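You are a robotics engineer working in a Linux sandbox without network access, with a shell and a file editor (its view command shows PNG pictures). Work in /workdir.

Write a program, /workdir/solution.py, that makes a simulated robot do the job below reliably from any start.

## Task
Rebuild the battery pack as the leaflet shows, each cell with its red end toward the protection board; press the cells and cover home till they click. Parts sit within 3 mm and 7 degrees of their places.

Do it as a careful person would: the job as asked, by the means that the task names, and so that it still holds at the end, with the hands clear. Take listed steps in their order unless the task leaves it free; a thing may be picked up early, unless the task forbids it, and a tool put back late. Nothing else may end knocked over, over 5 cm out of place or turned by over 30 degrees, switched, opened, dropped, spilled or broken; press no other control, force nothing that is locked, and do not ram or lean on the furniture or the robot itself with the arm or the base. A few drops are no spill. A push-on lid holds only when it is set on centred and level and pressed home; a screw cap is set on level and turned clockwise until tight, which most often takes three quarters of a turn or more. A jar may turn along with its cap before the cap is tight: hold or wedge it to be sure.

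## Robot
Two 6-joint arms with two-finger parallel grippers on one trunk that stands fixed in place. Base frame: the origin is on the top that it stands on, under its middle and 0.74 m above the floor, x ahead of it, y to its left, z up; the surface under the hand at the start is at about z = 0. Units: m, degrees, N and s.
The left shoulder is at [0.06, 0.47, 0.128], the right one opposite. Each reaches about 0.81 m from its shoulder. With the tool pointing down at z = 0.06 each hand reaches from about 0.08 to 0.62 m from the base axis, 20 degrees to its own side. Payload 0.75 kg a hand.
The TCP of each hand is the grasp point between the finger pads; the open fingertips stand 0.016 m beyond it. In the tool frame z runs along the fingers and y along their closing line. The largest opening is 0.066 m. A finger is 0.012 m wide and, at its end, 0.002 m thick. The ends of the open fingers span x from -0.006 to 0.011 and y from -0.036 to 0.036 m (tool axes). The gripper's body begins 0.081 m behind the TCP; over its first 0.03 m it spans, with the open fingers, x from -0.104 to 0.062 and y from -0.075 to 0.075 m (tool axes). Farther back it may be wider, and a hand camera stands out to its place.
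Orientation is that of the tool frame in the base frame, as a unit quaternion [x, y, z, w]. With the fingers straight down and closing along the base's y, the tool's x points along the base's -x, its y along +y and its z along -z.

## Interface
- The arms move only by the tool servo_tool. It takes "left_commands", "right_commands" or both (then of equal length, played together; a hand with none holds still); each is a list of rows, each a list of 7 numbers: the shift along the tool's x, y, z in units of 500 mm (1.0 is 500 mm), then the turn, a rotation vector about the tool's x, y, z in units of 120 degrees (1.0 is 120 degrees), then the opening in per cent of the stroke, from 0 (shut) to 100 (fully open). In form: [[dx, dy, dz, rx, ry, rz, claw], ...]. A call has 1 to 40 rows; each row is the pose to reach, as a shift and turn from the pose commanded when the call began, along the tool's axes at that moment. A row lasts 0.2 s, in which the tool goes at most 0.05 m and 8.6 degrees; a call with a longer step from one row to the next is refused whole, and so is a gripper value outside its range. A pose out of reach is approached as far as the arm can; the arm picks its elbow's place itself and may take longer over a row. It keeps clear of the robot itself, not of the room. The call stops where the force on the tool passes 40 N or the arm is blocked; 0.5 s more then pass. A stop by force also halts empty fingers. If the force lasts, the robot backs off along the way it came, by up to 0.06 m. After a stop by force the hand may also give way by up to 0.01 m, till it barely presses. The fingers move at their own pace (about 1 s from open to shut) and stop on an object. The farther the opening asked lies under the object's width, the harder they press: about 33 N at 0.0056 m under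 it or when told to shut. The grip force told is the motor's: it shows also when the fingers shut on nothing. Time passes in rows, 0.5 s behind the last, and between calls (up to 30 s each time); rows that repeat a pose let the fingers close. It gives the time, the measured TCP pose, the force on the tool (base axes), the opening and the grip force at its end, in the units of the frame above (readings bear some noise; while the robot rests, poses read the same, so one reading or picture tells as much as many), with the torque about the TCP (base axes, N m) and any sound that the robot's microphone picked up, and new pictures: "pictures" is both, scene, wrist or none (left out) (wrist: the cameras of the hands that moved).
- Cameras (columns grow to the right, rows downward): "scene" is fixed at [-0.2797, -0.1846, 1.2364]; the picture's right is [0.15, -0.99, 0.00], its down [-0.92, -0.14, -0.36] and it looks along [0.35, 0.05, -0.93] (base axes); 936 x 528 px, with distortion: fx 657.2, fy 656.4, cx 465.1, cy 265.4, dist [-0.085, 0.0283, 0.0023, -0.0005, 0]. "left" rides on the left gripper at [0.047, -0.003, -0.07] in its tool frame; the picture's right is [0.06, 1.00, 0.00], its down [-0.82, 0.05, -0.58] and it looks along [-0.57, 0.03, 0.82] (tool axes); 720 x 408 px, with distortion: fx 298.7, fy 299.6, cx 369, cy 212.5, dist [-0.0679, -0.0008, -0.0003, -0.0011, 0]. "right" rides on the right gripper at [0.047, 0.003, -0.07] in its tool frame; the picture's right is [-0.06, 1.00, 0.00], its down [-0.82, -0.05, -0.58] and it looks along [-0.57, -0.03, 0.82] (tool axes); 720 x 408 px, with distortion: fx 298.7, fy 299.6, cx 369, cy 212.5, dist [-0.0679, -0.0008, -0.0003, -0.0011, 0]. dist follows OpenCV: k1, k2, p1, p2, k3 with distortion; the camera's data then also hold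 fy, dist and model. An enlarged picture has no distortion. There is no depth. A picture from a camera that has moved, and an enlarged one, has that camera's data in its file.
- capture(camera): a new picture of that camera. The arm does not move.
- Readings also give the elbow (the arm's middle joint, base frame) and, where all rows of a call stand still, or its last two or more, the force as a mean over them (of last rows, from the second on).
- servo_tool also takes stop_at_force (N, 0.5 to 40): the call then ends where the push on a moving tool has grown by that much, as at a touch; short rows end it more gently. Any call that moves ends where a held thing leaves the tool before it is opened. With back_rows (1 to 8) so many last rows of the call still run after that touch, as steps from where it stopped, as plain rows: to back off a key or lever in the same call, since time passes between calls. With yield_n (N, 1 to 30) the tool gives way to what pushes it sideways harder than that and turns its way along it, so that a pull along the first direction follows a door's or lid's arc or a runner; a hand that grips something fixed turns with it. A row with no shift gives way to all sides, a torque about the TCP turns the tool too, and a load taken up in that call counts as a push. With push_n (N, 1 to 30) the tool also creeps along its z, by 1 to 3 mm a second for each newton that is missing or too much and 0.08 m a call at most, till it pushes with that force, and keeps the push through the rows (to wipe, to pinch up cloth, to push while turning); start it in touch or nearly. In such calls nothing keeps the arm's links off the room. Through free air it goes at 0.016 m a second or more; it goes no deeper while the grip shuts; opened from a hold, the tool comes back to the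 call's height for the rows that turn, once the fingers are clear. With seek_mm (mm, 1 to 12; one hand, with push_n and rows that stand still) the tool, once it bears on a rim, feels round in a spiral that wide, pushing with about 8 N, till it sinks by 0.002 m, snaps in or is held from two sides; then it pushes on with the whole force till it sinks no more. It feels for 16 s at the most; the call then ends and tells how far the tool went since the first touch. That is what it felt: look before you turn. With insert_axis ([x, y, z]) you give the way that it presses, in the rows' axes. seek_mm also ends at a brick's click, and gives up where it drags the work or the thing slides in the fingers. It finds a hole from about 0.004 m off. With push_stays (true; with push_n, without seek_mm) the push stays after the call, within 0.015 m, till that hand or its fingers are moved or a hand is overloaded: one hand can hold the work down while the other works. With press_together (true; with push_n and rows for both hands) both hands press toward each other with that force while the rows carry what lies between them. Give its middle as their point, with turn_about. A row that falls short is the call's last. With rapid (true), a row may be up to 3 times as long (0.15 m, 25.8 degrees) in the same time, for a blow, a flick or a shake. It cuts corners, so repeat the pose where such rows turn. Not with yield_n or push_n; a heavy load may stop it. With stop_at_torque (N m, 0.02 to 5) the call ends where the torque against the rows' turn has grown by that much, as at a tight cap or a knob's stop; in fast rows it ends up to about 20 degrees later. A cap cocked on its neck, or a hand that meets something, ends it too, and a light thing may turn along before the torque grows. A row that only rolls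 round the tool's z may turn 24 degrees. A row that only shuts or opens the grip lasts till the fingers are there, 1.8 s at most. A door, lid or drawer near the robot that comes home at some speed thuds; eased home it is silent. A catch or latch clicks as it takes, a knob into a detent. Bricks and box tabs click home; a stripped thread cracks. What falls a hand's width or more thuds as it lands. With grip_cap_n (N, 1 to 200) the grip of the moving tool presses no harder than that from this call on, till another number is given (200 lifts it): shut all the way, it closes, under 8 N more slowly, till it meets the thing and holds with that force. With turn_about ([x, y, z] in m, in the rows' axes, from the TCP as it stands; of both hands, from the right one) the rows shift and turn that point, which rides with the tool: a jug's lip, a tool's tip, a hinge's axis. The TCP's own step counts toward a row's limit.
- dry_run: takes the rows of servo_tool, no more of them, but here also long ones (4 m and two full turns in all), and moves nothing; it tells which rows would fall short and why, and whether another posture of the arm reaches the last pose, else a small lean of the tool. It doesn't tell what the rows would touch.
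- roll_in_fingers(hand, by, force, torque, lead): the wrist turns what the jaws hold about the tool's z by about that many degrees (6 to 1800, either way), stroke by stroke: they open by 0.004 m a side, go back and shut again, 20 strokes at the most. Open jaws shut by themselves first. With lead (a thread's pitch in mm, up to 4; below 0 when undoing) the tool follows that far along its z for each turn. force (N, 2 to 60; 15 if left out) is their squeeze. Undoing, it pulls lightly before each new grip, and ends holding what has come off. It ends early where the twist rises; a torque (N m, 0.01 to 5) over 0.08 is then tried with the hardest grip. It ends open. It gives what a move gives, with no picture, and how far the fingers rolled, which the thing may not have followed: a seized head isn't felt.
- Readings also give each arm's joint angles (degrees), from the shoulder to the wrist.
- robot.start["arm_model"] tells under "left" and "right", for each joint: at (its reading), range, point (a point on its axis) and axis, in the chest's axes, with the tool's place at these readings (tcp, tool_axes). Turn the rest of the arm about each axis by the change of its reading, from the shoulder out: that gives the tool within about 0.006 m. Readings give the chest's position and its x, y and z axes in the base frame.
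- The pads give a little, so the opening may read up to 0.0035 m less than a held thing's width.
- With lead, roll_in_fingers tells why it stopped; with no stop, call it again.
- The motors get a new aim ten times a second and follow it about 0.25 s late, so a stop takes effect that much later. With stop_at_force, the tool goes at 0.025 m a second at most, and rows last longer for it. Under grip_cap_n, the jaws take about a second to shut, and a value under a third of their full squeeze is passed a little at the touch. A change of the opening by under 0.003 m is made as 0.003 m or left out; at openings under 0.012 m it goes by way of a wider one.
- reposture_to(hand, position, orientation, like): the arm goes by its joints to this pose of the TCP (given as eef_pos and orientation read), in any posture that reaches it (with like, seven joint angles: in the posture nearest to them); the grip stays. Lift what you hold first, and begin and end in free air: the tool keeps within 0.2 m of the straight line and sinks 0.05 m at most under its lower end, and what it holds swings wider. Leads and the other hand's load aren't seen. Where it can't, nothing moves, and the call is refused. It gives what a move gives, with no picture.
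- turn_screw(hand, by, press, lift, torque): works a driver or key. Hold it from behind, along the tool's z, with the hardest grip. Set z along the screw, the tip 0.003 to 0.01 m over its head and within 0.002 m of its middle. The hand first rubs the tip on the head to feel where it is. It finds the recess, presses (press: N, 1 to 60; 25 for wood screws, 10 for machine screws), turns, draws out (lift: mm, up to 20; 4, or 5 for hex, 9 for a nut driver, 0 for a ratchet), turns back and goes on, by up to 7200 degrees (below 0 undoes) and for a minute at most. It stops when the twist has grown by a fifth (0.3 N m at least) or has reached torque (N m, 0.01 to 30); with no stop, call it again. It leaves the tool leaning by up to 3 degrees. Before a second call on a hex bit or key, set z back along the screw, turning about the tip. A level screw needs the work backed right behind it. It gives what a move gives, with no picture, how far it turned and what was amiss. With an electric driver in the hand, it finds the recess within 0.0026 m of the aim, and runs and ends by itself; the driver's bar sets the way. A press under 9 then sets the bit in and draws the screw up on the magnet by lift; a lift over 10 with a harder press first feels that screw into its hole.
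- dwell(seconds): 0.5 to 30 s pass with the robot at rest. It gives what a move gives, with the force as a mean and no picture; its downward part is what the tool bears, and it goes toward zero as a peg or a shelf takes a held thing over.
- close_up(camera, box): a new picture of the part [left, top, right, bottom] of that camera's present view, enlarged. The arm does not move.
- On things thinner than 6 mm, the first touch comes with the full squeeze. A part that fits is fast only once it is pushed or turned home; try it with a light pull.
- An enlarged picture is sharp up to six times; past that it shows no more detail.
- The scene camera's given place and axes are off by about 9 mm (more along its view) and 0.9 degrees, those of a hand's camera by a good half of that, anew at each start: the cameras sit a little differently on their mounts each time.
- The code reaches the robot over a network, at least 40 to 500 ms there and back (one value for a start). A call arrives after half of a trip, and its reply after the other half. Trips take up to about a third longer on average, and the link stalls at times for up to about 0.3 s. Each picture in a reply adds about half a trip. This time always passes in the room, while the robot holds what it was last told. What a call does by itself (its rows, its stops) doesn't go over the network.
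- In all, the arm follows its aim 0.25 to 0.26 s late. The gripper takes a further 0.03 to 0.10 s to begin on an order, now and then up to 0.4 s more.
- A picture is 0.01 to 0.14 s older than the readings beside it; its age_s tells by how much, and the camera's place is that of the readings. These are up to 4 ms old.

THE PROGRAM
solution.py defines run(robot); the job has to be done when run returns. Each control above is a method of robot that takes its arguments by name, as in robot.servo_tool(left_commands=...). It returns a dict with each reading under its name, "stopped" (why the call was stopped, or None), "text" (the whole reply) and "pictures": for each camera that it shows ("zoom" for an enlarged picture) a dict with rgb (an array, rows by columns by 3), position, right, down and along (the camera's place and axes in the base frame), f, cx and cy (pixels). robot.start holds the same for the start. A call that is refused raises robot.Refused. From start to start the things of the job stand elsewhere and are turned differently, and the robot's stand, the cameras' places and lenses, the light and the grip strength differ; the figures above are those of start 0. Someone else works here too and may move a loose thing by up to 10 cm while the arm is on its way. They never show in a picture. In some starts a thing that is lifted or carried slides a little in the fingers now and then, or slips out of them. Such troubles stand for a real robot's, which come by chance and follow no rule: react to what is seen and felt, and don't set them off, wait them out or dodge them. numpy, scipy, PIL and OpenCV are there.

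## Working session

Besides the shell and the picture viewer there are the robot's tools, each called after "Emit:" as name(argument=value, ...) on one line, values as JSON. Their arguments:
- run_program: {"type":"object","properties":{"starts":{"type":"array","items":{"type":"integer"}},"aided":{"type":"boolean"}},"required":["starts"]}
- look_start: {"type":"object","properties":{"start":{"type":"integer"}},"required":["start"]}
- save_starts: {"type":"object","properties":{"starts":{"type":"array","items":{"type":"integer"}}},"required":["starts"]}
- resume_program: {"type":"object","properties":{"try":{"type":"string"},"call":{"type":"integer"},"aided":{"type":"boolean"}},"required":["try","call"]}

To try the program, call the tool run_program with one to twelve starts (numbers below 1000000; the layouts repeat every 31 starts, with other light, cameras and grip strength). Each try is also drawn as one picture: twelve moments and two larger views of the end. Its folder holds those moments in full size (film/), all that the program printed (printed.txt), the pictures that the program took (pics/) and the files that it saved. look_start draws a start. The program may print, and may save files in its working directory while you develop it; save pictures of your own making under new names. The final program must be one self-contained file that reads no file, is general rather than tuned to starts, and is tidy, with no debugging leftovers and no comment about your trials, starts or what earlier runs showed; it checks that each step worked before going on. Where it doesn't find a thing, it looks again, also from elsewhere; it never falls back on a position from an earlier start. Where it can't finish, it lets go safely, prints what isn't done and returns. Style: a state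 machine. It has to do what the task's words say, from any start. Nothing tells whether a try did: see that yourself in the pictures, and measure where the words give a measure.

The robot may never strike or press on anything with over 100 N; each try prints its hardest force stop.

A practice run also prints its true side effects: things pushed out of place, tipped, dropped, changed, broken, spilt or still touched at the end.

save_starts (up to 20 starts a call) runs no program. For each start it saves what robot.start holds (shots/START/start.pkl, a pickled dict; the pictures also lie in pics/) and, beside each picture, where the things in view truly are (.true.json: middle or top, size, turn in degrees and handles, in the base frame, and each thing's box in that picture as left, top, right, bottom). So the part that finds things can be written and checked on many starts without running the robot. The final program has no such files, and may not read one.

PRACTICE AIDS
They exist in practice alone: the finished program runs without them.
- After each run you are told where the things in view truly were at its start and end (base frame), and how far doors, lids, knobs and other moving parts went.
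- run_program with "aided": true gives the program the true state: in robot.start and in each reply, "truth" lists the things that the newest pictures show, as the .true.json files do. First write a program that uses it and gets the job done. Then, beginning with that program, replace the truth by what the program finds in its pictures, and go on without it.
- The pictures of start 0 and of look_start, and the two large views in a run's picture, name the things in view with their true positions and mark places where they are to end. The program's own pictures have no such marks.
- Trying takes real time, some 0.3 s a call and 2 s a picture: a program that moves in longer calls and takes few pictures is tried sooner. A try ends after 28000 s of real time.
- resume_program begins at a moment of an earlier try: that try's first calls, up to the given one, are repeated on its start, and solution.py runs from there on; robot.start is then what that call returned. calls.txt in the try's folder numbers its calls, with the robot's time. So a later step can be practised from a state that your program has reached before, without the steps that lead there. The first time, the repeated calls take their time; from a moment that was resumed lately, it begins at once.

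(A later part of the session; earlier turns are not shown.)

```bash
cd /workdir && cat src/70_job.py
```

```text
# ---------------------------------------------------------------- the job, as a state machine

SHELL_AREA = ((100, 450), (-220, 220))  # in the base frame
# What else stands on the table: the shape that is looked for, the shape that is kept clear of, and where to look.
FIXTURES = {"leaflet": (LEAFLET_FACE, LEAFLET, ((-120, 150), (110, 230))),
            "tray": (TRAY[:1], TRAY, ((-470, -340), (10, 200)))}
# Views of the shell for calibrating: fingertips' x and height, yaw, pitch and lean, mirrored for the left arm.
CALIBRATION_VIEWS = ((70, 95, 0, 0, 0), (70, 60, 0, 0, -15), (20, 55, 0, -18, 0), (95, 60, 0, 12, 8),
                     (30, 60, 180, 0, 0), (60, 80, 180, 10, 12), (50, 70, 45, 0, 0))
PUSHES = (9, 15, 21, 28, 35, 42)  # newtons, asked one after the other till the click
MOST_TRIES, MOST_MISSES, MOST_SEARCHES, MOST_FAULTS = 12, 3, 3, 4


class Job:
    """Each state is a method that returns the next state, or None at the end."""

    def __init__(self, robot):
        self.robot = robot
        self.arms = [Arm(robot, side) for side in ("right", "left")]
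        self.bench = Bench(self.arms)
        self.told_scene = View.of(robot.start["pictures"]["scene"]).told
        self.calibration = None
        self.scene = None  # the scene camera's pose, if that camera shows the shell
        self.uncalibrated = list(self.arms)
        self.ghosts = []  # parts that the scene camera showed, but that a hand's camera didn't find
        self.plan = self.way = None
        self.seat = None  # the seat that is being pressed or checked
        self.doubtful = []  # seats that wait to be checked
        self.inspected = False
        self.hold = None  # the tool's pose in the frame of the part that it holds
        self.shell, self.witness = np.eye(4), None  # the shell's pose as it was last seen, and by which arm
        self.searches = self.faults = 0
        self.trouble = None

    def run(self):
        state = self.begin
        while state is not None:
            try:
                state = state()
            except self.robot.Refused:
                state = self.fault("the robot refused its orders")
            except (ValueError, cv2.error):
                state = self.fault("a pose could not be worked out")

    # ------------------------------------------------------------ moving about

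    def parking(self, arm):
        """Where a hand waits: to its own side, and farther ahead where the scene camera has to look past its elbow."""
        ahead = 410 if -arm.sign * self.told_scene[1, 3] > 450 else 270
        return arm.base @ pose((ahead, -arm.sign * 480, 250), DOWN)

    def route(self, arm, T):
        load = np.zeros((0, 3))
        if self.hold is not None and arm is self.plan.arm:
            load = move(inv(self.hold), self.plan.part.kind.points)
        return self.bench.route(arm, arm.solve(T), load)

    def park(self, *arms):
        """Takes hands out of the way; tells whether all of them are."""
        for arm in arms:
            if not arm.parked:
                arm.opening = STROKE if arm.width > STROKE - 2 else arm.opening
                path = self.route(arm, self.parking(arm))
                arm.parked = path is not None and arm.sweep(path)
        return all(arm.parked for arm in arms)

    def travel(self, arm, T, then=()):
        """Takes a hand to a pose, if the robot will let it go there and on through further poses."""
        if not self.park(*[other for other in self.arms if other is not arm]):
            return False
        path = self.route(arm, T)
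        if path is None or not arm.reaches(np.vstack([path, *[arm.solve(further) for further in then]])):
            self.bench.barred.append((arm, T))
            return False
        arm.parked = False
        return arm.sweep(path)

    def holding(self):
        """Whether the fingers stand as wide as the part that they should hold."""
        return self.hold is not None and -4.5 < self.plan.arm.width - self.plan.width < 1.5

    def let_go(self):
        """Opens the fingers a little and takes them up and away."""
        arm, self.hold = self.plan.arm, None
        arm.grip(min(max(self.plan.width, arm.width) + SLACK, STROKE))
        arm.glide(raised(arm.tool(), 30))

    def look_at(self, point, distance, frame=None):
        """Brings a hand's camera over a point; gives the arm and its picture."""
        arm, T = self.bench.vantage(np.array(point, float), distance)
        if arm is not None:
            arm.opening = STROKE
        return (arm, arm.look(frame)) if arm is not None and self.travel(arm, T) else (None, None)

    # ------------------------------------------------------------ finding out where things are

    def begin(self):
        """Takes both hands out of the view and finds the shell, which all other places are measured from."""
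        for arm in self.arms:
            arm.parked = arm.glide(self.parking(arm), pace=25)
        for margin in (150, 400):
            frame = move(inv(self.told_scene), area_corners(np.add(SHELL_AREA, (-margin, margin))))
            shell = find_shell(close_up(self.robot, "scene", frame), self.told_scene, SHELL, SHELL_AREA, -90)
            if shell is not None:
                self.scene = inv(shell) @ self.told_scene
                self.calibration = Calibration(self.arms, inv(flattened(shell)))
                return self.survey
        return self.scout

    def scout(self):
        """The scene camera doesn't show the shell: the hands look for it, and will do all the looking from then on."""
        for y, arm in product((200, 80), self.arms):
            arm.glide(pose((200, -arm.sign * y, 250), DOWN), pace=25)
            view = arm.look()
            arm.parked = arm.glide(self.parking(arm), pace=25)
            shell = find_shell(view, view.told, SHELL, SHELL_AREA, -90)
            if shell is not None:
                self.calibration = Calibration(self.arms, inv(flattened(shell)))
                return self.calibrate
        return self.give_up("the shell was not found")

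    def note(self, view, camera, area, blinds=(), depth=1.0, ghosts=()):
        """Adds the missing parts that a picture shows to those known."""
        for kind in filter(self.missing, SEARCH):
            for part in find_parts(view, camera, kind, area, blinds, depth, fallen=self.plan is not None):
                taken = [solid for other in self.bench.loose + self.bench.placed()
                         if other.kind is kind or kind is PCBS for solid in other.bulk()]
                taken += self.bench.fixtures.get("leaflet", [])
                column = part.T[:3, 3] + np.outer(np.arange(-10, 11, 5), EZ)
                known = any(solid.depth(column).min() < 0 for solid in taken)
                known = known or self.bench.in_place(kind, part.T, camera)
                false = any(ghost.kind is kind and gap(ghost.T, part.T)[0] < 5 for ghost in ghosts)
                if self.missing(kind) and not known and not false and self.bench.beside_tray(part):
                    self.bench.loose.append(part)

    def note_fixtures(self, view, camera, blinds=()):
        for name, (face, solids, area) in FIXTURES.items():
            T = None if name in self.bench.fixtures else find_fixture(view, camera, face, area, blinds)
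            if T is not None:
                self.bench.fixtures[name] = [solid.at(T) for solid in solids]

    def keep_centred(self, shell, tolerance):
        """If the shell has been shifted, measures all places from it anew. Gives its pose after that."""
        if shell is None or np.abs(move(shell, JIG[0].corners) - JIG[0].corners)[:, :2].max() < tolerance:
            return shell
        back = inv(flattened(shell))
        self.scene = None if self.scene is None else back @ self.scene
        self.calibration.rebase(back)
        for part in self.bench.loose:
            part.T = part.T if part.astray() else back @ part.T
        for name, solids in self.bench.fixtures.items():
            self.bench.fixtures[name] = [solid.at(back) for solid in solids]
        return back @ shell

    def missing(self, kind):
        """How many parts of a kind are still to be found."""
        return self.bench.wanted(kind) - sum(part.kind is kind for part in self.bench.loose)

    def survey(self):
        """Finds the leaflet, the tray and the loose parts with the scene camera."""
        self.bench.loose = []
        if self.scene is None:
            return self.calibrate if self.uncalibrated else self.search
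        self.park(*self.arms)
        if len(self.bench.fixtures) < len(FIXTURES):
            frame = np.vstack([move(pose((*np.mean(area, 1), 0)), surround(np.eye(4), solids, 60))
                               for _, solids, area in FIXTURES.values()])
            self.note_fixtures(close_up(self.robot, "scene", move(inv(self.scene), frame)), self.scene)
        view = close_up(self.robot, "scene", move(inv(self.scene), area_corners(TABLE)))
        self.keep_centred(find_shell(view, self.scene, self.bench.pack(), ((-130, 130), (-130, 130)), 0), 8)
        self.note(view, self.scene, TABLE, ghosts=self.ghosts)
        return self.calibrate if self.uncalibrated else self.search

    def calibrate(self):
        """Lets one hand look at the shell from several sides, to learn where its fingers and camera truly are."""
        arm, views = self.uncalibrated[0], []
        arm.opening = STROKE
        for x, z, yaw, pitch, lean in CALIBRATION_VIEWS:
            shifts, facing = np.arange(-30, 121, 15), yaw + 90 - 90 * arm.sign
            poses = np.array([hand((arm.sign * (x + shift), 0, z), facing, pitch, arm.sign * (lean + more))
                              for more in (0, -10, 10) for shift in shifts])
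            costs = np.concatenate([(shifts / 30) ** 2 + extra for extra in (0, 3, 3)])
            _, T = self.bench.cheapest(poses, costs, STROKE, [arm])
            if self.calibration.sure(arm) or T is None or not self.travel(arm, T):
                continue
            views.append(arm.look())
            self.calibration.add_tip(arm, fit_fingertips(views, arm))
            fit = fit_shell(views[-1], arm, SHELL, 12 if self.calibration.count(arm) else 54)
            if fit.good(0.6, 150):
                self.calibration.add(arm, fit)
        if self.calibration.count(arm) < 3 or arm not in self.calibration.tips:
            return self.give_up(f"the {arm.side} hand could not make out the shell")
        self.uncalibrated.pop(0)
        return self.calibrate if self.uncalibrated else self.search

    def search(self):
        """Looks with the hands' cameras for what the scene camera didn't show; for parts first round the mast."""
        for name, (_, _, area) in FIXTURES.items():
            arm, view = (None, None) if name in self.bench.fixtures else self.look_at((*np.mean(area, 1), 0), 350)
            if view is not None:
                self.note_fixtures(view, arm.camera(), arm.blinds())
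        mast = self.arms[0].base[:2, 3]
        stations = product(*[np.arange(low + 70, high, 140) for low, high in TABLE])
        for x, y in sorted(stations, key=lambda station: np.linalg.norm(station - mast - (0, 100))):
            if not any(self.missing(kind) for kind in SEARCH):
                return self.choose
            arm, view = self.look_at((x, y, 10), 260)
            if view is not None:
                self.note(view, arm.camera(), ((x - 180, x + 180), (y - 180, y + 180)), arm.blinds(), 4.0)
        self.ghosts, self.searches = [], self.searches + 1
        return self.choose

    # ------------------------------------------------------------ bringing one part to its seat

    def choose(self):
        """Picks the next part, its seat, the arm and the grip."""
        if self.doubtful:
            self.seat = self.doubtful.pop(0)
            self.seat.presses = 0
            return self.check
        if all(seat.filled for seat in self.bench.seats):
            return self.finish
        plans = self.bench.plans()
        if not plans:
            return self.survey if self.searches < MOST_SEARCHES else self.give_up("a part was not found")
        self.plan = plans[0]
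        if not np.isfinite(self.plan.cost):
            return self.retry(self.plan.seat, self.reconsider)
        if self.plan.part.kind is COVERS and not self.plan.part.astray():
            return self.retry(self.plan.seat, self.take_aim if self.inspected else self.inspect)
        return self.retry(self.plan.seat, self.approach)

    def retry(self, seat, state):
        """Goes on to a state, unless the seat has had all its tries."""
        seat.tries += 1
        return state if seat.tries <= MOST_TRIES else self.give_up(f"the {seat.name} took too many tries")

    def reconsider(self):
        """No grip seems to work: measures the part closely, and gives the grips that failed another chance."""
        part, self.bench.barred = self.plan.part, []
        arm, view = self.look_at(part.T[:3, 3], 150, surround(part.T, part.kind.solids, 25))
        if view is not None and not self.measure(view, arm, part):
            self.ghosts.append(part)
            return self.survey
        return self.choose

    def measure(self, view, arm, part):
        """Corrects a loose part's pose from a hand's picture; tells whether the picture shows it."""
        others = [solid.at(inv(arm.camera())) for solid in self.bench.obstacles(part)]
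        T = refine_part(view, arm.camera(), part, arm.blinds() + others)
        found = T is not None and not self.bench.in_place(part.kind, T, arm.camera())
        if found:
            part.T = Part(part.kind, T).T
            self.bench.beside_tray(part)
        return found

    def inspect(self):
        """Looks over all that the cover will hide; what doesn't clearly sit right is checked on its own."""
        arm = view = None
        for seat in self.bench.seats[:-1]:
            if view is None or not seat.holds(self.seated(view, arm, seat)):
                arm, view = self.look_at(seat.poses[0][:3, 3], 150)
                if view is not None and not (self.sight_shell(view, arm) and seat.holds(self.seated(view, arm, seat))):
                    self.doubtful.append(seat)
        self.inspected = True
        return self.choose

    def take_aim(self):
        """Sights the shell with the empty hand, from where the cover will hide it."""
        plan, arm = self.plan, self.plan.arm
        arm.opening = STROKE
        there = self.travel(arm, plan.seat.ways[0, 0] @ inv(plan.part.T) @ plan.grasp)
        return self.approach if there and self.sight_shell(arm.look(), arm) else self.survey

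    def examine(self, seat):
        """Looks closely at a seat; gives the pose of a part that lies in it or nearly so, or None."""
        part = Part(seat.kind, raised(seat.poses[0], 4))
        self.bench.loose.append(part)
        arm, view = self.look_at(part.T[:3, 3], 150, surround(part.T, seat.kind.solids, 25))
        self.bench.loose.remove(part)
        if view is None:
            return None
        self.sight_shell(view, arm, [solid.at(inv(arm.camera()) @ part.T) for solid in seat.kind.solids])
        T = self.seated(view, arm, seat)
        return T if seat.holds(T) else refine_part(view, inv(self.shell) @ arm.camera(), part, arm.blinds())

    def sight_shell(self, view, arm, load=()):
        """Notes where a hand's picture shows the shell; tells whether it does."""
        T = best_fit(fit_shell(view, arm, self.bench.pack(), search, load) for search in (0, 9, 30))
        self.shell, self.witness = np.eye(4) if T is None else self.keep_centred(arm.camera() @ T, 4), arm
        return T is not None

    def seated(self, view, arm, seat):
        """The pose of a part that a hand's picture shows in a seat, or None."""
        return find_seated(view, inv(self.shell) @ arm.camera(), seat, arm.blinds())

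    def approach(self):
        """Hovers over the part and measures it with the hand's camera."""
        arm, part = self.plan.arm, self.plan.part
        for _ in range(3):
            plan, hover = self.plan, self.plan.grasp @ pose((0, 0, -HOVER))
            arm.opening = min(plan.opening + 21, STROKE)
            if not self.travel(arm, hover, (plan.grasp, lifted(plan.grasp))):
                self.bench.barred.append((arm, plan.grasp))
                return self.choose
            if not self.measure(arm.look(surround(part.T, part.kind.solids, 14)), arm, part):
                self.bench.barred.append((arm, plan.grasp))
                return self.look_around
            self.plan = self.bench.replan(plan)
            distance, angle = gap(self.plan.grasp, plan.grasp)
            if not np.isfinite(self.plan.cost) or self.plan.arm is not arm:
                break
            if distance < 18 and angle < 20:
                return self.grasp
        return self.choose

    def look_around(self):
        """The part isn't where it was: looks for it nearby, else over the whole table."""
        arm, lost = self.plan.arm, self.plan.part
        self.bench.loose.remove(lost)
        arm.opening = STROKE
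        arm.glide(raised(arm.tool(), 40))
        area = lost.T[:2, 3:] + (-150, 150)
        self.note(arm.look(), arm.camera(), area, arm.blinds(), 6.0)
        if not self.missing(lost.kind):
            return self.choose
        self.ghosts.append(lost)
        return self.survey

    def grasp(self):
        """Closes the fingers on the part and lifts it."""
        plan, arm = self.plan, self.plan.arm
        near = raised(plan.grasp @ pose((0, 0, -12)), 8)
        arm.opening = plan.opening
        arm.glide(near)
        arm.settle(near, 1.0, 1.5)
        arm.glide(plan.grasp, pace=5)
        if gap(arm.tool(), plan.grasp)[0] < 7:
            arm.settle(plan.grasp, 1.5, 1.0, 2, 2)
            arm.grip(0)
            tip = move(arm.tool(), TIP)
            held = inv(arm.tool()) @ pose(tip, turn(EZ, plan.twist)) @ pose(-tip) @ plan.part.T
            held[1, 3] = 0
            self.take(held)
        if not self.holding():
            self.bench.barred.append((arm, plan.grasp))
            self.let_go()
            return self.choose
        self.bench.loose.remove(plan.part)
        arm.glide(raised(arm.tool(), LIFT), lifted(arm.tool()))
        return self.carry

    def take(self, held):
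        """Notes the held part's pose in the tool's frame."""
        self.hold = inv(unrolled(held, -EZ) if self.plan.part.kind.round else held)

    def best_way(self):
        """The way into the seat that suits the present hold, or None."""
        plan = self.plan
        costs = self.bench.layings(plan.seat, self.hold[None], np.array([plan.width]))[plan.arm][:, 0]
        costs += [gap(plan.arm.tool(), way[0] @ self.hold)[1] / 90 for way in plan.seat.ways]
        return plan.seat.ways[costs.argmin()] if np.isfinite(costs.min()) and self.bench.ready(plan.seat) else None

    def carry(self):
        """Brings the part over its seat, and measures both the part in the fingers and the shell."""
        arm, kind = self.plan.arm, self.plan.part.kind
        for _ in range(3):
            self.way = self.best_way()
            if not self.holding() or self.way is None or not self.travel(arm, self.way[0] @ self.hold):
                break
            view = arm.look(surround(arm.tool() @ inv(self.hold), kind.solids, 22))
            held = refine_held(view, arm, kind, inv(self.hold))
            if held is None:
                break
            self.take(held)
            load = [solid.at(inv(arm.mount) @ held) for solid in kind.solids]
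            if not (kind is COVERS or self.sight_shell(view, arm, load) or self.sight_shell(arm.look(), arm, load)):
                break
            self.way = self.best_way()
            if self.way is not None and gap(arm.tool(), self.way[0] @ self.hold)[1] < 20:
                return self.lay
        return self.recover

    def lay(self):
        """Lowers the part into its seat and lets go."""
        seat, arm = self.plan.seat, self.plan.arm
        goals = self.shell @ self.way @ self.hold
        arm.clicked, self.plan.retreat = False, arm.aim
        for goal in goals[1:seat.free]:
            arm.glide(goal, pace=4)
            arm.settle(goal, 0.7, 1.3, 0.6 if seat.kind is COVERS else 1.2, 4)
            if arm.bearing:
                return self.back_off
        arm.glide(*goals[seat.free:], pace=3)
        if not arm.clicked:  # a click counts for more than the height, since the part may have slid in the fingers
            if not self.holding():
                return self.recover
            if (inv(self.shell) @ arm.tool() @ inv(self.hold) - seat.poses[0])[2, 3] > seat.proud:
                return self.back_off
        self.let_go()
        self.seat, self.inspected = seat, seat.kind is COVERS
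        seat.clicked, seat.presses = arm.clicked, 0
        return self.check if seat.top is None else self.press

    def press(self):
        """Pushes on the part with the fingertips, ever harder till it clicks: on its middle, then toward its ends."""
        seat, worker = self.seat, self.witness
        opening, reach = (9, 15) if seat.kind.round else (20, 70)
        spot = seat.poses[0][:2, 3] + ((0, -reach, reach)[seat.presses], 0)
        seat.presses += 1
        angles = np.array(list(product((0, 180), (0, -8, 8, -16, 16), (0, -4, 4, -8, 8, -12, 12))))
        poses = np.array([hand((*spot, seat.top + 14), *each) for each in angles])
        costs = (angles[:, 1] / 8) ** 2 + (angles[:, 2] / 4) ** 2 + (poses[:, :3, 0] @ worker.tool()[:3, 0] < 0)
        arm, T = self.bench.cheapest(poses, costs, opening, self.arms)
        if arm is None:
            return self.check
        arm.opening, arm.clicked = opening, seat.clicked
        T = self.shell @ T if arm is worker else T
        if not self.travel(arm, T):
            return self.check
        arm.settle(T, 1.0, 2.0)
        arm.glide(raised(T, -9.5), pace=3)
        sunk = arm.push(PUSHES, move(T, TIP)[2] - 12)
        arm.glide(raised(arm.tool(), 20))
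        seat.clicked = arm.clicked
        seat.filled = seat.clicked and sunk
        return self.choose if seat.filled else self.check

    def check(self):
        """Looks whether the part sits in its seat. If it nearly does it is pressed again, else it counts as loose."""
        seat = self.seat
        T = self.examine(seat)
        self.bench.forget(seat.kind, T)
        seat.filled = seat.holds(T) and (seat.top is None or seat.clicked)
        if seat.filled:
            return self.choose
        if seat.top is not None and seat.presses < 3 and seat.holds(T, 4, 9, 9):
            return self.press
        if T is None:
            return self.survey
        self.bench.loose.append(Part(seat.kind, T))
        return self.choose

    # ------------------------------------------------------------ when something has gone amiss

    def back_off(self):
        """The part has met something on its way in: lifts it to try again or, at last, puts it down to look."""
        plan = self.plan
        plan.arm.retrace(plan.retreat)
        plan.misses += 1
        if plan.misses < MOST_MISSES:
            return self.retry(plan.seat, self.carry)
        return self.recover

    def put_down(self):
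        """Sets a part that is still in the fingers down on a free spot."""
        arm = self.plan.arm
        for _ in range(3):
            spot = self.bench.resting_place(self.plan, self.hold) if self.holding() else None
            if spot is not None and self.travel(arm, raised(spot, 30) @ self.hold):
                arm.glide(raised(spot, 9) @ self.hold)
                break
        if self.holding():
            points = move(arm.tool() @ inv(self.hold), self.plan.part.kind.points)
            arm.glide(raised(arm.tool(), floor(points.mean(0)) - points[:, 2].min()), pace=4)
        self.let_go()

    def fault(self, trouble):
        """A state was broken off: starts afresh a few times, then ends the job."""
        self.faults += 1
        if self.faults <= MOST_FAULTS and self.calibration is not None:
            return self.recover
        self.trouble = trouble
        return self.finish if self.faults <= 2 * MOST_FAULTS else self.report

    def recover(self):
        """Empties the hand, to look at everything anew; also into the seat, if something may lie there."""
        if self.hold is not None:
            self.put_down()
            if self.plan.misses >= MOST_MISSES or floor(move(self.plan.arm.tool(), TIP)) > BOARD_TOP:
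                self.doubtful.append(self.plan.seat)
        return self.survey

    def give_up(self, trouble):
        self.trouble = trouble
        return self.finish

    def finish(self):
        """Lets go of everything and takes the hands away."""
        if self.hold is not None:
            self.put_down()
        if self.calibration is not None:
            self.park(*self.arms)
        return self.report

    def report(self):
        """Says what isn't done."""
        left = [seat.name for seat in self.bench.seats if not seat.filled]
        print(f"Stopped because {self.trouble}. Not done: {', '.join(left)}." if left else "The pack is assembled.")


def run(robot):
    Job(robot).run()
```

```bash
cd /workdir && cat src/00_head.py src/40_arm.py
```

```text
"""Rebuilds the battery pack as its leaflet shows: protection board, far row of cells, near row of cells, cover.

Things are found by fitting the outlines of their shapes to pictures: from afar with the scene camera, from close by
with the hands' cameras. Since the arms' readings are off by degrees, each hand first calibrates itself on the shell.

The job is a state machine, the class Job at the end. Its usual course is

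    begin - survey - calibrate - search - choose - ... - choose - finish - report

and from choose, for each part,

    protection board:   approach - grasp - carry - lay - check
    cell:               approach - grasp - carry - lay - press
    cover:              inspect, then take_aim - approach - grasp - carry - lay - press

A step that didn't work leads to scout, reconsider, look_around, back_off, check or recover, and from there back to
survey or choose.
"""

from itertools import chain, product

import cv2
import numpy as np
from scipy import ndimage
from scipy.optimize import least_squares, linear_sum_assignment
from scipy.spatial.transform import Rotation



# ---------------------------------------------------------------- moving an arm with soft, sticky joints

ROW_UNITS = np.array([1 / 500] * 3 + [np.degrees(1) / 120] * 3)
PLAY = np.array([0.23, 0.62, 0.24, 0.12, 0.1, 0.25])  # degrees by which friction keeps each joint behind its aim
STIFFNESS = np.array([43, 350, 340, 12, 40, 12])  # N m a radian
BEARING = 11.0  # newtons upward, more than friction makes: the tool bears on something


class Arm:
    """One arm. 'q' holds the joints' readings and 'aim' the angles commanded; true poses are in the work frame."""

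    def __init__(self, robot, side):
        self.robot, self.side = robot, side
        self.sign = 1 if side == "right" else -1
        self.chain = Chain(robot.start["arm_model"][side], robot.start)
        self.base, self.offsets = np.eye(4), np.zeros(6)
        self.read(robot.start)
        self.told_mount = self.mount = inv(self.chain.at(self.q)) @ View.of(robot.start["pictures"][side]).told
        self.aim, self.way, self.play = self.chain.zero.copy(), np.zeros(6), PLAY.copy()
        self.opening = STROKE
        self.clicked = self.parked = False

    def read(self, reply):
        """Takes the readings in; the TCP's place refines the rounded angles."""
        rounded = np.array(reply[f"{self.side}_joint angles"], float)[MOVING]
        J = self.chain.jacobian(rounded)[:3]
        miss = np.array(reply[f"{self.side}_eef_pos"]) * 1000 - self.chain.at(rounded)[:3, 3]
        self.q = rounded + J.T @ np.linalg.solve(J @ J.T + 3 * np.eye(3), miss)
        self.width = reply[f"{self.side}_gripper_width"] * 1000
        self.bearing = reply[f"{self.side}_ft_force"][2] > BEARING

    def tool(self, q=None):
        return self.base @ self.chain.at((self.q if q is None else q) + self.offsets)

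    def camera(self):
        return self.tool() @ self.mount

    def solve(self, T):
        return self.chain.solve(inv(self.base) @ T) - self.offsets

    def rows(self, aims):
        """The robot's command rows for some sets of joint angles."""
        here = inv(self.chain.at(self.aim))
        steps = np.array([unstep(here @ T) for T in self.chain.at(aims)])
        for last, this in zip(steps[:, 3:], steps[1:, 3:]):
            if (this - last) @ unit(this) > np.pi:  # a turn goes on past half a circle
                this -= 2 * np.pi * unit(this)
        return {f"{self.side}_commands": [[*map(float, six * ROW_UNITS), 100 * self.opening / STROKE] for six in steps]}

    def reaches(self, path):
        """Whether the robot would let the arm take a path of joint angles."""
        aims = path[np.linspace(0, len(path) - 1, min(len(path), 40)).astype(int)] + self.aim - self.q
        return "short" not in self.robot.dry_run(**self.rows(aims))["text"]

    def send(self, aims):
        """Plays one row for each set of angles; tells whether all of them were played."""
        reply = self.robot.servo_tool(**self.rows(np.array(aims)))
        self.read(reply)
        self.clicked |= "snap" in reply["text"] or "click" in reply["text"]
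        whole = not reply["stopped"] and "short" not in reply["text"]
        self.aim, self.way = (np.array(aims[-1]), self.way) if whole else (self.q, np.zeros(6))
        return whole

    def follow(self, path):
        """Leads the readings along a path of joint angles, crossing each joint's play wherever it turns back."""
        if not np.isfinite(path).all():
            return False
        lead, last, aims = self.aim - self.q, self.q, []
        for q in path:
            way = np.where(np.abs(q - last) > 0.06, np.sign(q - last), 0)
            lead = lead + np.where(way != 0, way - self.way, 0) * self.play
            self.way, last = np.where(way != 0, way, self.way), np.where(way != 0, q, last)
            aims.append(np.clip(last + lead, *self.chain.limits.T))
        aims.append(aims[-1])
        return all(self.send(part) for part in np.array_split(aims, -(-len(aims) // 20)))

    def nudge(self, q):
        """A small step, from which the arm learns the play of the joints that turn back."""
        before, lead, way = self.q, self.aim - self.q, self.way
        whole = self.follow([q])
        turned = (self.way * way < 0) & whole
        felt = 0.47 * self.way * (self.aim - self.q - lead)
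        felt = np.where(np.abs(self.q - before) > 0.12, felt, np.maximum(1.15 * felt, self.play))
        self.play = np.where(turned, np.clip(0.7 * self.play + 0.3 * felt, 0.5 * PLAY, 1.8 * PLAY), self.play)

    def correction(self, miss, care):
        """The step of waist, shoulder and elbow that promises the least miss; a joint that turns back is less sure."""
        J = care[:, None] * (self.base[:3, :3] @ self.chain.jacobian(self.q)[:3])
        best = (np.sum((care * miss) ** 2), np.zeros(6))
        for joints in ([0], [1], [2], [0, 1], [0, 2], [1, 2], [0, 1, 2]):
            change = np.zeros(6)
            change[joints] = np.linalg.lstsq(J[:, joints], care * miss, rcond=None)[0]
            scatter = np.where(change != 0, 0.055 + 0.2 * self.play * (change * self.way < 0), 0)
            cost = np.sum((care * miss - J @ change) ** 2) + np.sum((J * scatter) ** 2)
            if cost < best[0] and np.abs(change[joints]).min() > 0.06:
                best = (cost, change)
        return best[1]

    def settle(self, T, across=0.8, height=1.2, angle=1.2, tries=6):
        """Corrects what friction and sag have left of the way to a nearby pose; tells whether it got there."""
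        care = across / np.array([across, across, height])
        for attempt in range(tries + 1):
            miss, turned = move(T, TIP) - move(self.tool(), TIP), gap(self.tool(), T)[1]
            if np.linalg.norm(care * miss) < across and turned < angle:
                return True
            change = self.solve(T) - self.q if turned > angle else self.correction(miss, care)
            if attempt == tries or self.bearing or not 0 < np.abs(change).max() < 8:
                return False
            self.nudge(self.q + change)

    def lead_for(self, load):
        """The lead of each joint, in degrees, that makes the tool press down with a force."""
        J = self.chain.jacobian(self.q)
        return -load * J[2] * np.degrees(1) ** 2 / 1000 / STIFFNESS

    def push(self, forces, home):
        """Presses down with one force after the other, up to the first after a click that takes the fingertips below
        the height 'home', but only lightly while they stay far above it. Tells whether they got there."""
        touch, start = self.aim, self.tool()
        for force in forces:
            clicked = self.clicked
            sunk = self.solve(raised(start, (self.tool() - start)[2, 3])) - self.solve(start)
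            whole = self.send(np.linspace(self.aim, touch + sunk + self.lead_for(force), 3)[[1, 2, 2]])
            left = move(self.tool(), TIP)[2] - home
            if (clicked and left < 0) or not whole or (force > 20 and left > 5):
                break
        self.send(np.linspace(self.aim, touch, 4)[1:])
        return left < 0

    def retrace(self, aim):
        """Goes back to an earlier aim. That takes a push off the tool without letting it spring aside."""
        self.way = np.sign(aim - self.aim) * (np.abs(aim - self.aim) > 2 * self.play)
        self.send(np.linspace(self.aim, aim, 8)[1:])

    def line(self, *poses, pace=8.0):
        """Joint angles along the straight ways through some poses."""
        steps = []
        for here, there in zip((self.tool(), *poses), poses):
            distance, angle = gap(here, there)
            count = int(max(distance / pace, angle / 4)) + 1
            steps += [blend(here, there, share) for share in np.linspace(0, 1, count + 1)[1:]]
        return self.solve(np.array(steps))

    def glide(self, *poses, pace=8.0):
        return self.follow(self.line(*poses, pace=pace))

    def sweep(self, path):
        """Follows a long path in steps that fit a row, starting and ending gently."""
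        poses = self.tool(path)
        gaps = np.array([gap(A, B) for A, B in zip(poses, poses[1:])])
        marks = np.r_[0, np.cumsum((gaps / (28, 6)).max(1) + 1e-6)]
        count = int(marks[-1]) + 1
        stops = np.r_[0.4, np.arange(1, count), count - 0.35, count - 0.1, count] * marks[-1] / count
        return self.follow(np.stack([np.interp(stops, marks, joint) for joint in path.T], 1))

    def grip(self, opening):
        self.opening = opening
        return self.send([self.aim] * 2)

    def look(self, points=None):
        """A picture of the hand's camera, enlarged to some points of the work frame if given."""
        return close_up(self.robot, self.side, None if points is None else move(inv(self.camera()), points))

    def blinds(self):
        """The fingers in the camera's frame."""
        return [solid.at(inv(self.mount)) for solid in fingers(self.width)]


class Calibration:
    """Works out where the base stands, and each arm's joint offsets and camera mount, from what the hands see."""

    DOUBT = np.r_[15, 15, 0.5, 0.05, 0.05, 1.5, np.tile([2.0] * 6 + [4.0, 4.0, 9.0] + [0.5] * 3, 2)]
    FLOOR = np.diag((np.array([0.35] * 3 + [0.12] * 3) * DEGREES) ** 2)

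    def __init__(self, arms, base):
        self.arms, self.base = arms, base
        self.sights, self.tips = [], {}
        self.x = np.zeros(len(self.DOUBT))
        self.adopt(self.x)

    def adopt(self, x):
        for arm, own in zip(self.arms, x[6:].reshape(2, 12)):
            arm.base = self.base @ step(x[:6] * DEGREES)
            arm.offsets, arm.mount = own[:6], arm.told_mount @ step(own[6:] * DEGREES)

    def rebase(self, T):
        """Shifts the work frame."""
        self.base = T @ self.base
        self.adopt(self.x)

    def add(self, arm, fit):
        """Takes in a sight of the shell."""
        spread = np.linalg.inv(fit.firmness + 1e-4 * np.eye(6)) + self.FLOOR
        self.sights.append((arm, arm.q, inv(fit.T @ fit.hinge), fit.hinge, np.linalg.inv(np.linalg.cholesky(spread))))
        self.solve()

    def add_tip(self, arm, fit):
        """Takes in a sight of the fingertips, if it is the best so far."""
        if fit.good(self.tips[arm].support if arm in self.tips else 0.8):
            self.tips[arm] = fit
            self.solve()

    def count(self, arm):
        return sum(sight[0] is arm for sight in self.sights)

    def sure(self, arm):
        """Whether an arm has had enough sights, its fingertips were seen well, and all of it agrees."""
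        seen = self.count(arm) >= 5 and arm in self.tips and self.tips[arm].good(0.95)
        return seen and np.abs(self.misses(self.x)[len(self.x):]).max() < 4

    def misses(self, x):
        """How far a guess is from what was told and from what was seen, in units of the doubt about each."""
        self.adopt(x)
        sights = [weight @ unstep(seen @ inv(arm.tool(q) @ arm.mount) @ hinge)
                  for arm, q, seen, hinge, weight in self.sights]
        tips = [(move(inv(arm.mount), TIP) - move(fit.T, TIP)) / 0.15 for arm, fit in self.tips.items()]
        return np.concatenate([x / self.DOUBT, *sights, *tips])

    def solve(self):
        self.x = least_squares(self.misses, self.x, loss="soft_l1", f_scale=2.0, x_scale=self.DOUBT, max_nfev=15,
                               ftol=1e-4).x
        self.adopt(self.x)
```

```bash
cd /workdir && cat src/50_plan.py
```

```text
# ---------------------------------------------------------------- choosing grips, ways into seats, and routes

HOVER = 42.0  # the hand looks at a part from this far before it takes hold
LIFT = 15.0  # a part is lifted straight up by this much before the hand draws back
SLACK = 7.0  # by how much the fingers open wider than a part
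SHALLOWEST = 9  # by how much a grip may stay short of its full depth
FAR = 15.0  # clearances count up to here
RELAY = 40.0  # the cost of putting a part down on its way, to take a better hold


def grips(width, height, depth, offsets, pitches, yaws=(0, 180), twists=(0,), cost=0.0):
    """Ways to take hold of a part. Fingers that come with a twist turn it on the table as they shut."""
    return [(hand((offset, 0, height), yaw + twist, pitch) @ pose((0, 0, depth)),
             hand((offset, 0, height), yaw, pitch) @ pose((0, 0, depth)),
             width, twist, cost + (offset / 10) ** 2 + abs(twist))
            for yaw, twist, pitch, offset in product(yaws, twists, pitches, offsets)]


class Kind:
    """A sort of part: its looks, its bulk, the height of its origin as it lies, and the ways to take hold of it.
    For each there is the tool's pose in the part's frame before the fingers shut ('grips') and after ('holds').
    It may be set down at any of its 'rolls'; for a round part they are all the same."""

    def __init__(self, name, solids, bulk, rest, options, rolls=(0,), is_round=False):
        self.name, self.solids, self.bulk, self.rest, self.round = name, solids, bulk, rest, is_round
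        self.grips, self.holds, self.widths, self.twists, self.costs = map(np.array, zip(*options))
        self.openings = np.clip(self.widths + SLACK + 0.6 * np.abs(self.twists), 22, STROKE)
        self.rolls = np.array([pose(axes=turn(EX, roll)) for roll in rolls])
        self.leans = self.rolls if is_round else np.eye(4)[None]
        self.points = np.vstack([np.linspace(a, b, int(np.linalg.norm(b - a) / 12) + 2)
                                 for solid in bulk for a, b in solid.corners[solid.all_edges()]])


GENTLE, ANY = range(-40, 41, 8), range(-56, 57, 4)
STEEP = [pitch for pitch in ANY if abs(pitch) >= 32]
CELLS = Kind("cell", CELL, [rod([(-32.5, 9.4), (32.5, 9.4)], sides=8)], 9.1,
             grips(18, 0, 7, (0, -8, 8, -16, 16, -24, 24), GENTLE)
             + grips(18, 0, 7, (0, -20, 20), STEEP, twists=(0, -20, 20, -40, 40), cost=6),
             rolls=range(-54, 55, 6), is_round=True)
PCBS = Kind("protection board", PCB, PCB[:2], 0.0,
            grips(9, 9, 0, (0,), ANY) + grips(22, 9, 0, (0,), ANY, (-90, 90), cost=2)
            + grips(9, 11, 0, (0,), ANY, twists=(-15, 15, -30, 30, -45, 45))
            + grips(22, 13, 3, (0,), np.outer(SIDES, range(60, 81, 4)).ravel(), (-90, 90), cost=2),
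            rolls=(0, -18, 18, -34, 34))
COVERS = Kind("cover", COVER, COVER[:1], 0.0, grips(58, 6, 0, (0, -12, 12, -24, 24, -40, 40), GENTLE))


class Part:
    """A part of some kind at a pose."""

    def __init__(self, kind, T):
        self.kind, self.T = kind, unrolled(T) if kind.round else T

    def bulk(self):
        return [solid.at(self.T) for solid in self.kind.bulk]

    def astray(self):
        """Whether the part lies on the shell."""
        return any(floor(point) > BOARD_TOP for point in move(self.T, self.kind.points))


def unrolled(T, up=EZ):
    """A round part's pose, turned about its x so that its z points up as far as it can."""
    across = unit(np.cross(up, T[:3, 0]))
    return pose(T[:3, 3], np.c_[T[:3, 0], across, np.cross(T[:3, 0], across)])


class Seat:
    """A place for a part. Each of its ways is a row of the part's poses: it hovers at the first, and is in free air
    for the first 'free' of them. Laid in, it stands no more than 'proud' above its pose; pressed, it has a 'top'."""

    def __init__(self, name, kind, stage, poses, ways, free, proud, top=None):
        self.name, self.kind, self.stage, self.poses, self.ways = name, kind, stage, poses, np.array(ways)
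        self.free, self.proud, self.top = free, proud, top
        self.filled, self.clicked, self.tries, self.presses = False, False, 0, 0

    def holds(self, T, across=2.5, height=2.5, angle=4.5):
        """Whether a part at a pose, if any, lies in the seat."""
        if T is None:
            return False
        T = Part(self.kind, T).T
        shift = T[:3, 3] - self.poses[0][:3, 3]
        turned = min(gap(T, home)[1] for home in self.poses)
        return np.hypot(*shift[:2]) < across and shift[2] < height and turned < angle


def straight_ways(poses, heights):
    return [[raised(T, height) for height in heights] for T in poses]


def cell_ways(x, y):
    """A cell goes in with one end low, is slid till that end meets its contact, and is then laid level."""
    steps = ((-2.5, 57, 10), (-2.5, 47, 10), (-2.5, 37.5, 10), (5.5, 37.5, 10),
             (5.5, 33.5, 3), (4, 30.5, 0), (1, 27, 0))
    return [[pose((x + end * shift, y, z), turn(EY, end * slope) @ turn(EX, lean)) for shift, z, slope in steps]
            for end in SIDES for lean in range(-24, 25, 6)]


def leaflet_seats():
    """The seats in the leaflet's order: the board, the far row of cells, the near row, the cover."""
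    pegs, lid = [pose((104.1, 0, 18), turn(EZ, side * 90)) for side in SIDES], [pose((0, 0, 19))]
    cells = [Seat(f"cell {k + 1} of the {row} row", CELLS, stage, [pose((x, y, 26))], cell_ways(x, y), 3, 8.0, 33.0)
             for stage, row, y in ((1, "far", ROW_Y), (2, "near", -ROW_Y)) for k, x in enumerate(SLOT_X)]
    return [Seat("protection board", PCBS, 0, pegs, straight_ways(pegs, (26, 11, 8, -3)), 3, 4.0), *cells,
            Seat("cover", COVERS, 3, lid, straight_ways(lid, (36, 22, 14, 9, -3)), 4, 3.5, 37.5)]


def floor(place):
    """The height at which things lie at a place: in the shell, on the kit board or on the table."""
    x, y = np.abs(place[:2])
    return 21.0 if x < 121 and y < 29 else BOARD_TOP if x < 220 and y < 120 else 0.0


def clearance(solids, poses, points):
    """For each of an array of poses, how near the points that ride on it come to any of the solids."""
    flat = poses.reshape(-1, 4, 4).astype(np.float32)
    placed = points.astype(np.float32) @ flat[:, :3, :3].transpose(0, 2, 1) + flat[:, None, :3, 3]
    placed = np.ascontiguousarray(placed.reshape(-1, 3).T)
    least = np.full(placed.shape[1], FAR)
    low, high = placed.min(1, initial=1e9), placed.max(1, initial=-1e9)
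    for solid in solids:
        start, end = solid.corners.min(0) - FAR, solid.corners.max(0) + FAR
        if (start < high).all() and (end > low).all():
            near = np.flatnonzero(placed[2] < end[2])
            near = near[((placed[:, near].T > start) & (placed[:, near].T < end)).all(1)]
            least[near] = np.minimum(least[near], solid.depth(placed[:, near].T))
    return least.reshape(len(flat), len(points)).min(1).reshape(poses.shape[:-2])


def lifted(poses):
    """Where the tool goes with a part that it has taken."""
    return raised(poses @ pose((0, 0, -HOVER)), LIFT)


def tilt(poses):
    """By how many degrees the tool is off the vertical."""
    return np.degrees(np.arccos(np.clip(-poses[..., 2, 2], -1, 1)))


def crowding(room, comfort, least):
    """The cost of a clearance."""
    return np.where(room > least, 6 * np.maximum(1 - room / comfort, 0) ** 2, np.inf)


class Bench:
    """What stands where, and what the hands can do about it."""

    def __init__(self, arms):
        self.arms, self.seats, self.loose, self.fixtures = arms, leaflet_seats(), [], {}
        self.barred = []  # arms and poses that didn't work

    def placed(self):
        return [Part(seat.kind, seat.poses[0]) for seat in self.seats if seat.filled]

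    def pack(self):
        """The looks of the shell with all that it holds."""
        return SHELL + [solid.at(part.T) for part in self.placed() for solid in part.kind.solids]

    def in_place(self, kind, T, camera):
        """Whether what a camera shows at a pose is a part that is in its seat already, seen at a wrong distance."""
        return any(seat.holds(toward(camera[:3, 3], T, seat.poses[0][2, 3]), 5, 1, 12)
                   for seat in self.seats if seat.filled and seat.kind is kind)

    def forget(self, kind, T):
        """Strikes the loose parts of a kind off the list that were thought to lie near a pose, if any."""
        self.loose = [part for part in self.loose if T is None or part.kind is not kind or gap(part.T, T)[0] > 18]

    def beside_tray(self, part):
        """Whether a part may lie outside the tray. The tray is hard to make out, so its place gives way a little."""
        if "tray" not in self.fixtures:
            return True
        tray = self.fixtures["tray"]
        normals, offsets = tray[0].normals[1:-1], tray[0].offsets[1:-1]
        gaps = (move(part.T, part.kind.points) @ normals.T - offsets).min(0)
        if -30 < gaps.max() < 0:
            self.fixtures["tray"] = [solid.at(pose(gaps.max() * normals[gaps.argmax()])) for solid in tray]
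        return gaps.max() > -30

    def wanted(self, kind):
        """How many parts of a kind are still to be put in."""
        return sum(seat.kind is kind and not seat.filled for seat in self.seats)

    def firm(self):
        """What a hand must never touch on its way."""
        parts = [solid for part in self.placed() for solid in part.bulk()]
        body = [solid.at(self.arms[0].base) for solid in ROBOT]
        return parts + self.fixtures.get("leaflet", LEAFLET_ZONE) + UPRIGHTS + body

    def yielding(self, but=None):
        """What a finger may edge aside a little, where there is no other way to a part."""
        parts = [solid for part in self.loose if part is not but for solid in part.bulk()]
        return parts + self.fixtures.get("tray", [])

    def obstacles(self, but=None):
        return self.firm() + self.yielding(but)

    def strain(self, arm, poses):
        """The cost of poses that stretch the arm, bring a joint near its end, or are like a barred one."""
        q = arm.solve(poses)
        room = arm.chain.room(q)
        for owner, T in self.barred:
            if owner is arm:
                room[np.abs((poses - T)[..., :3, :] * (60, 60, 60, 1)).max((-1, -2)) < 10] = 0
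        return np.where(room > 1, np.maximum(3 - room, 0) ** 2 + np.maximum(3 - q[..., 2] / 20, 0) ** 2, np.inf)

    def grasps(self, part):
        """The tool's poses for each lean and grip of a part, and what they cost each arm."""
        kind = part.kind
        poses = part.T @ kind.leans[:, None] @ kind.grips
        course = np.array([poses, lifted(poses)])
        reached = np.isfinite([self.strain(arm, course).max(0) for arm in self.arms]).any(0)
        allowed = reached & (tilt(poses) < 58) & ~((kind.twists != 0) & part.astray())
        cost = np.where(allowed, (tilt(poses) / 15) ** 2 + kind.costs, np.inf)
        for _, T in self.barred:  # fingers that close along the same line as in a failed grip are less likely to do
            cost += 15 * (np.abs(poses[..., :3, 1] @ T[:3, 1]) > 0.965) * (gap(T, part.T)[0] < 45)
        for width, opening in set(zip(kind.widths, kind.openings)):
            mine = np.isfinite(cost) & (kind.widths == width) & (kind.openings == opening)
            opened = hand_points(opening)
            inner = fingertip_points(width, width + 3)
            outer = np.vstack([fingertip_points(opening, opening + SLACK), opened[8:24] + (0, 0, 2)])
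            chosen, back = poses[mine], np.zeros(mine.sum())
            for _ in range(SHALLOWEST + 1):
                blocked = (clearance(GROUND, chosen, inner) < 0.3) | (clearance(GROUND, raised(chosen, 3), outer) < 0)
                chosen[blocked] = chosen[blocked] @ pose((0, 0, -1))
                back += blocked
            extra = np.where(back > SHALLOWEST, np.inf, back ** 2 / 6 + 5 * np.maximum(back - 5, 0))
            sound = np.isfinite(extra)
            for solids, points, comfort, least in ((self.firm(), opened, 6, -1), (self.yielding(part), opened, 6, -9),
                                                   (GROUND, opened[24:], 3, -1)):
                extra[sound] += crowding(clearance(solids, chosen[sound], points), comfort, least)
            chosen[:, :3, 3] += chosen[:, :3, 2] * np.maximum(back - 7, 0)[:, None]  # the shallowest touch the ground
            poses[mine] = chosen
            cost[mine] += extra
        course = np.array([poses, lifted(poses)])
        return poses, {arm: cost + self.strain(arm, course).max(0) for arm in self.arms}

    def layings(self, seat, holds, widths, but=None):
        """What each way into a seat costs each arm, for each of some poses of the tool in the part's frame."""
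        course = seat.ways[:, None, [0, 2, -1]] @ holds[:, None]
        cost = (tilt(course).max(-1) / 12) ** 2
        for width in set(widths):
            mine = (widths == width) & (cost < 20)
            room = clearance(self.obstacles(but), raised(course[mine][:, -1], 2), hand_points(min(width + 5, STROKE)))
            cost[mine] += crowding(room, 2, -1)
        cost[cost >= 20] = np.inf
        return {arm: cost + self.strain(arm, course).max(-1) for arm in self.arms}

    def best(self, part, grasps, seat, layings):
        """The cheapest plan for one part and one seat."""
        poses, costs = grasps
        plans = []
        for arm in self.arms:
            total = costs[arm] + np.minimum(layings[arm].min(0), RELAY)
            lean, grip = np.unravel_index(total.argmin(), total.shape)
            plans.append(Plan(total[lean, grip], arm, part, seat, poses[lean, grip], grip))
        return min(plans, key=lambda plan: plan.cost)

    def ready(self, seat):
        """Whether it is a seat's turn, and nothing lies in the way."""
        due = all(other.filled for other in self.seats if other.stage < seat.stage)
        return due and not any(part.astray() for part in self.loose)

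    def plans(self):
        """Shares the loose parts out among the empty seats; gives the plans for the next stage, the best first.
        A part that lies astray on the shell goes before all others."""
        self.loose = [part for part in self.loose if self.wanted(part.kind)]
        astray = [part for part in self.loose if part.astray()][:1]
        first = next(seat for seat in self.seats if not seat.filled and all(seat.kind is part.kind for part in astray))
        kind, last = first.kind, first.stage if astray else np.inf
        seats = [seat for seat in self.seats if seat.kind is kind and not seat.filled and seat.stage <= last]
        grasps = {part: self.grasps(part) for part in astray or self.loose if part.kind is kind}
        layings = {seat: self.layings(seat, kind.holds, kind.widths, *astray) for seat in seats}
        table = [[self.best(part, grasps[part], seat, layings[seat]) for seat in seats] for part in grasps]
        costs = np.reshape([min(plan.cost, 100) * (1.05 if plan.seat.stage == first.stage else 1)
                            for row in table for plan in row], (-1, len(seats)))
        shared = [table[row][column] for row, column in zip(*linear_sum_assignment(costs))]
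        return sorted((plan for plan in shared if plan.seat.stage == first.stage), key=lambda plan: plan.cost)

    def replan(self, plan):
        """The best plan for the same part and seat, now that the part is known better. It favours a like grip."""
        poses, costs = self.grasps(plan.part)
        change = np.abs((poses - plan.grasp)[..., :3, :] * (60, 60, 60, 1)).max((-1, -2))
        costs = {arm: cost + np.minimum(change / 12, 2) + 2 * (arm is not plan.arm) for arm, cost in costs.items()}
        kind = plan.part.kind
        layings = self.layings(plan.seat, kind.holds, kind.widths, plan.part)
        return self.best(plan.part, (poses, costs), plan.seat, layings)

    def cheapest(self, poses, costs, opening, arms):
        """Of some poses of an empty hand, the best one that is clear, and the arm for it."""
        room = clearance(self.obstacles() + GROUND, poses, hand_points(opening))
        totals = np.array([costs + crowding(room, FAR, 5) + self.strain(arm, poses) + 2 * arm.parked for arm in arms])
        number, index = np.unravel_index(totals.argmin(), totals.shape)
        return (arms[number], poses[index]) if np.isfinite(totals.min()) else (None, None)

    def vantage(self, point, distance):
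        """An arm and a pose from which its camera sees a point from above, clear of the fingers."""
        poses = np.array([hand((0, 0, 0), *angles) for angles in product(range(0, 360, 45), *[range(-30, 31, 15)] * 2)])
        cameras = poses @ self.arms[0].mount
        rays = cameras[:, :3, :3] @ unit((0, -0.3, 1))
        poses[:, :3, 3] += point - distance * rays - cameras[:, :3, 3]
        return self.cheapest(poses, (tilt(poses) / 20) ** 2 + 12 * (1 + rays[:, 2]), STROKE, self.arms)

    def resting_place(self, plan, hold):
        """The held part's pose at a free, flat spot from which one of the hands can bring it to its seat."""
        kind = plan.part.kind
        spots = np.array([pose((x, y, kind.rest + floor((x, y))), turn(EZ, yaw))
                          for x, y, yaw in product(range(-280, 301, 30), range(-205, 86, 29), range(0, 360, 45))])
        flat = np.array([len({floor(corner) for corner in move(T, kind.bulk[0].corners)}) == 1 for T in spots])
        spots = spots[flat & (clearance(GROUND, raised(spots, 2), kind.points) > 1)
                      & (clearance(self.obstacles(), spots, kind.points) > 12)]
        central = kind.costs == 0
        layings = self.layings(plan.seat, kind.grips[central], kind.widths[central])
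        again = spots[:, None] @ kind.grips[central]
        onward = np.min([self.strain(arm, again) + (tilt(again) / 15) ** 2 + layings[arm].min(0) for arm in self.arms],
                        (0, 2))
        poses = spots[:, None] @ kind.rolls
        cost = (np.minimum(onward, RELAY) + np.linalg.norm((spots - plan.arm.tool())[:, :3, 3], axis=1) / 100)[:, None]
        cost = cost + (tilt(poses @ hold) / 15) ** 2 + self.strain(plan.arm, poses @ hold)
        cost += self.strain(plan.arm, raised(poses @ hold, HOVER))
        cost += 0 if kind.round else 60 * kind.rolls[:, 1, 2] ** 2
        sound, points = np.isfinite(cost), hand_points(min(plan.width + SLACK, STROKE))
        cost[sound] += (crowding(clearance(self.obstacles(), poses[sound] @ hold, points), 10, 3)
                        + crowding(clearance(GROUND, poses[sound] @ hold, points), 1, -2.5))
        return poses.reshape(-1, 4, 4)[cost.argmin()] if np.isfinite(cost.min(initial=np.inf)) else None

    def route(self, arm, goal, load):
        """Joint angles on the way to a posture: even in the joints, bowed up or aside till the way is clear."""
        solids = self.obstacles() + GROUND
        points = np.vstack([hand_points(max(arm.width, arm.opening)), load])
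        shares = np.linspace(0, 1, 49)
        even = arm.tool(arm.q + shares[:, None] * (goal - arm.q))
        need = min(10, *clearance(solids, even[[0, -1]], points)) - 1
        bow = np.sin(np.minimum(2 * np.minimum(shares, 1 - shares) / 0.6, 1) * np.pi / 2)
        best = (min(need, 0), None)
        for aside, up in sorted(product((0, -30, 30, -70, 70, -120), (0, 12, 25, 45, 80, 130)), key=np.linalg.norm):
            poses = even.copy()
            poses[:, 1:3, 3] += np.outer(bow, (aside, up))
            path = arm.solve(poses)
            reached = arm.chain.room(path).min() > min(0.3, *arm.chain.room(path[[0, -1]])) - 0.01
            if reached and np.abs(np.diff(path, axis=0)).max() < 20:
                room = clearance(solids, poses, points).min()
                if room > need:
                    return path
                best = max(best, (room, path), key=lambda option: option[0])
        return best[1]


class Plan:
    """An arm takes a part at a pose of the tool, with one of its kind's grips, and brings it to a seat."""

    def __init__(self, cost, arm, part, seat, grasp, grip):
        self.cost, self.arm, self.part, self.seat, self.grasp = cost, arm, part, seat, grasp
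        self.width, self.twist, self.opening = part.kind.widths[grip], part.kind.twists[grip], part.kind.openings[grip]
        self.misses, self.retreat = 0, None  # how often it didn't go in, and the arm's aim before it was lowered
```

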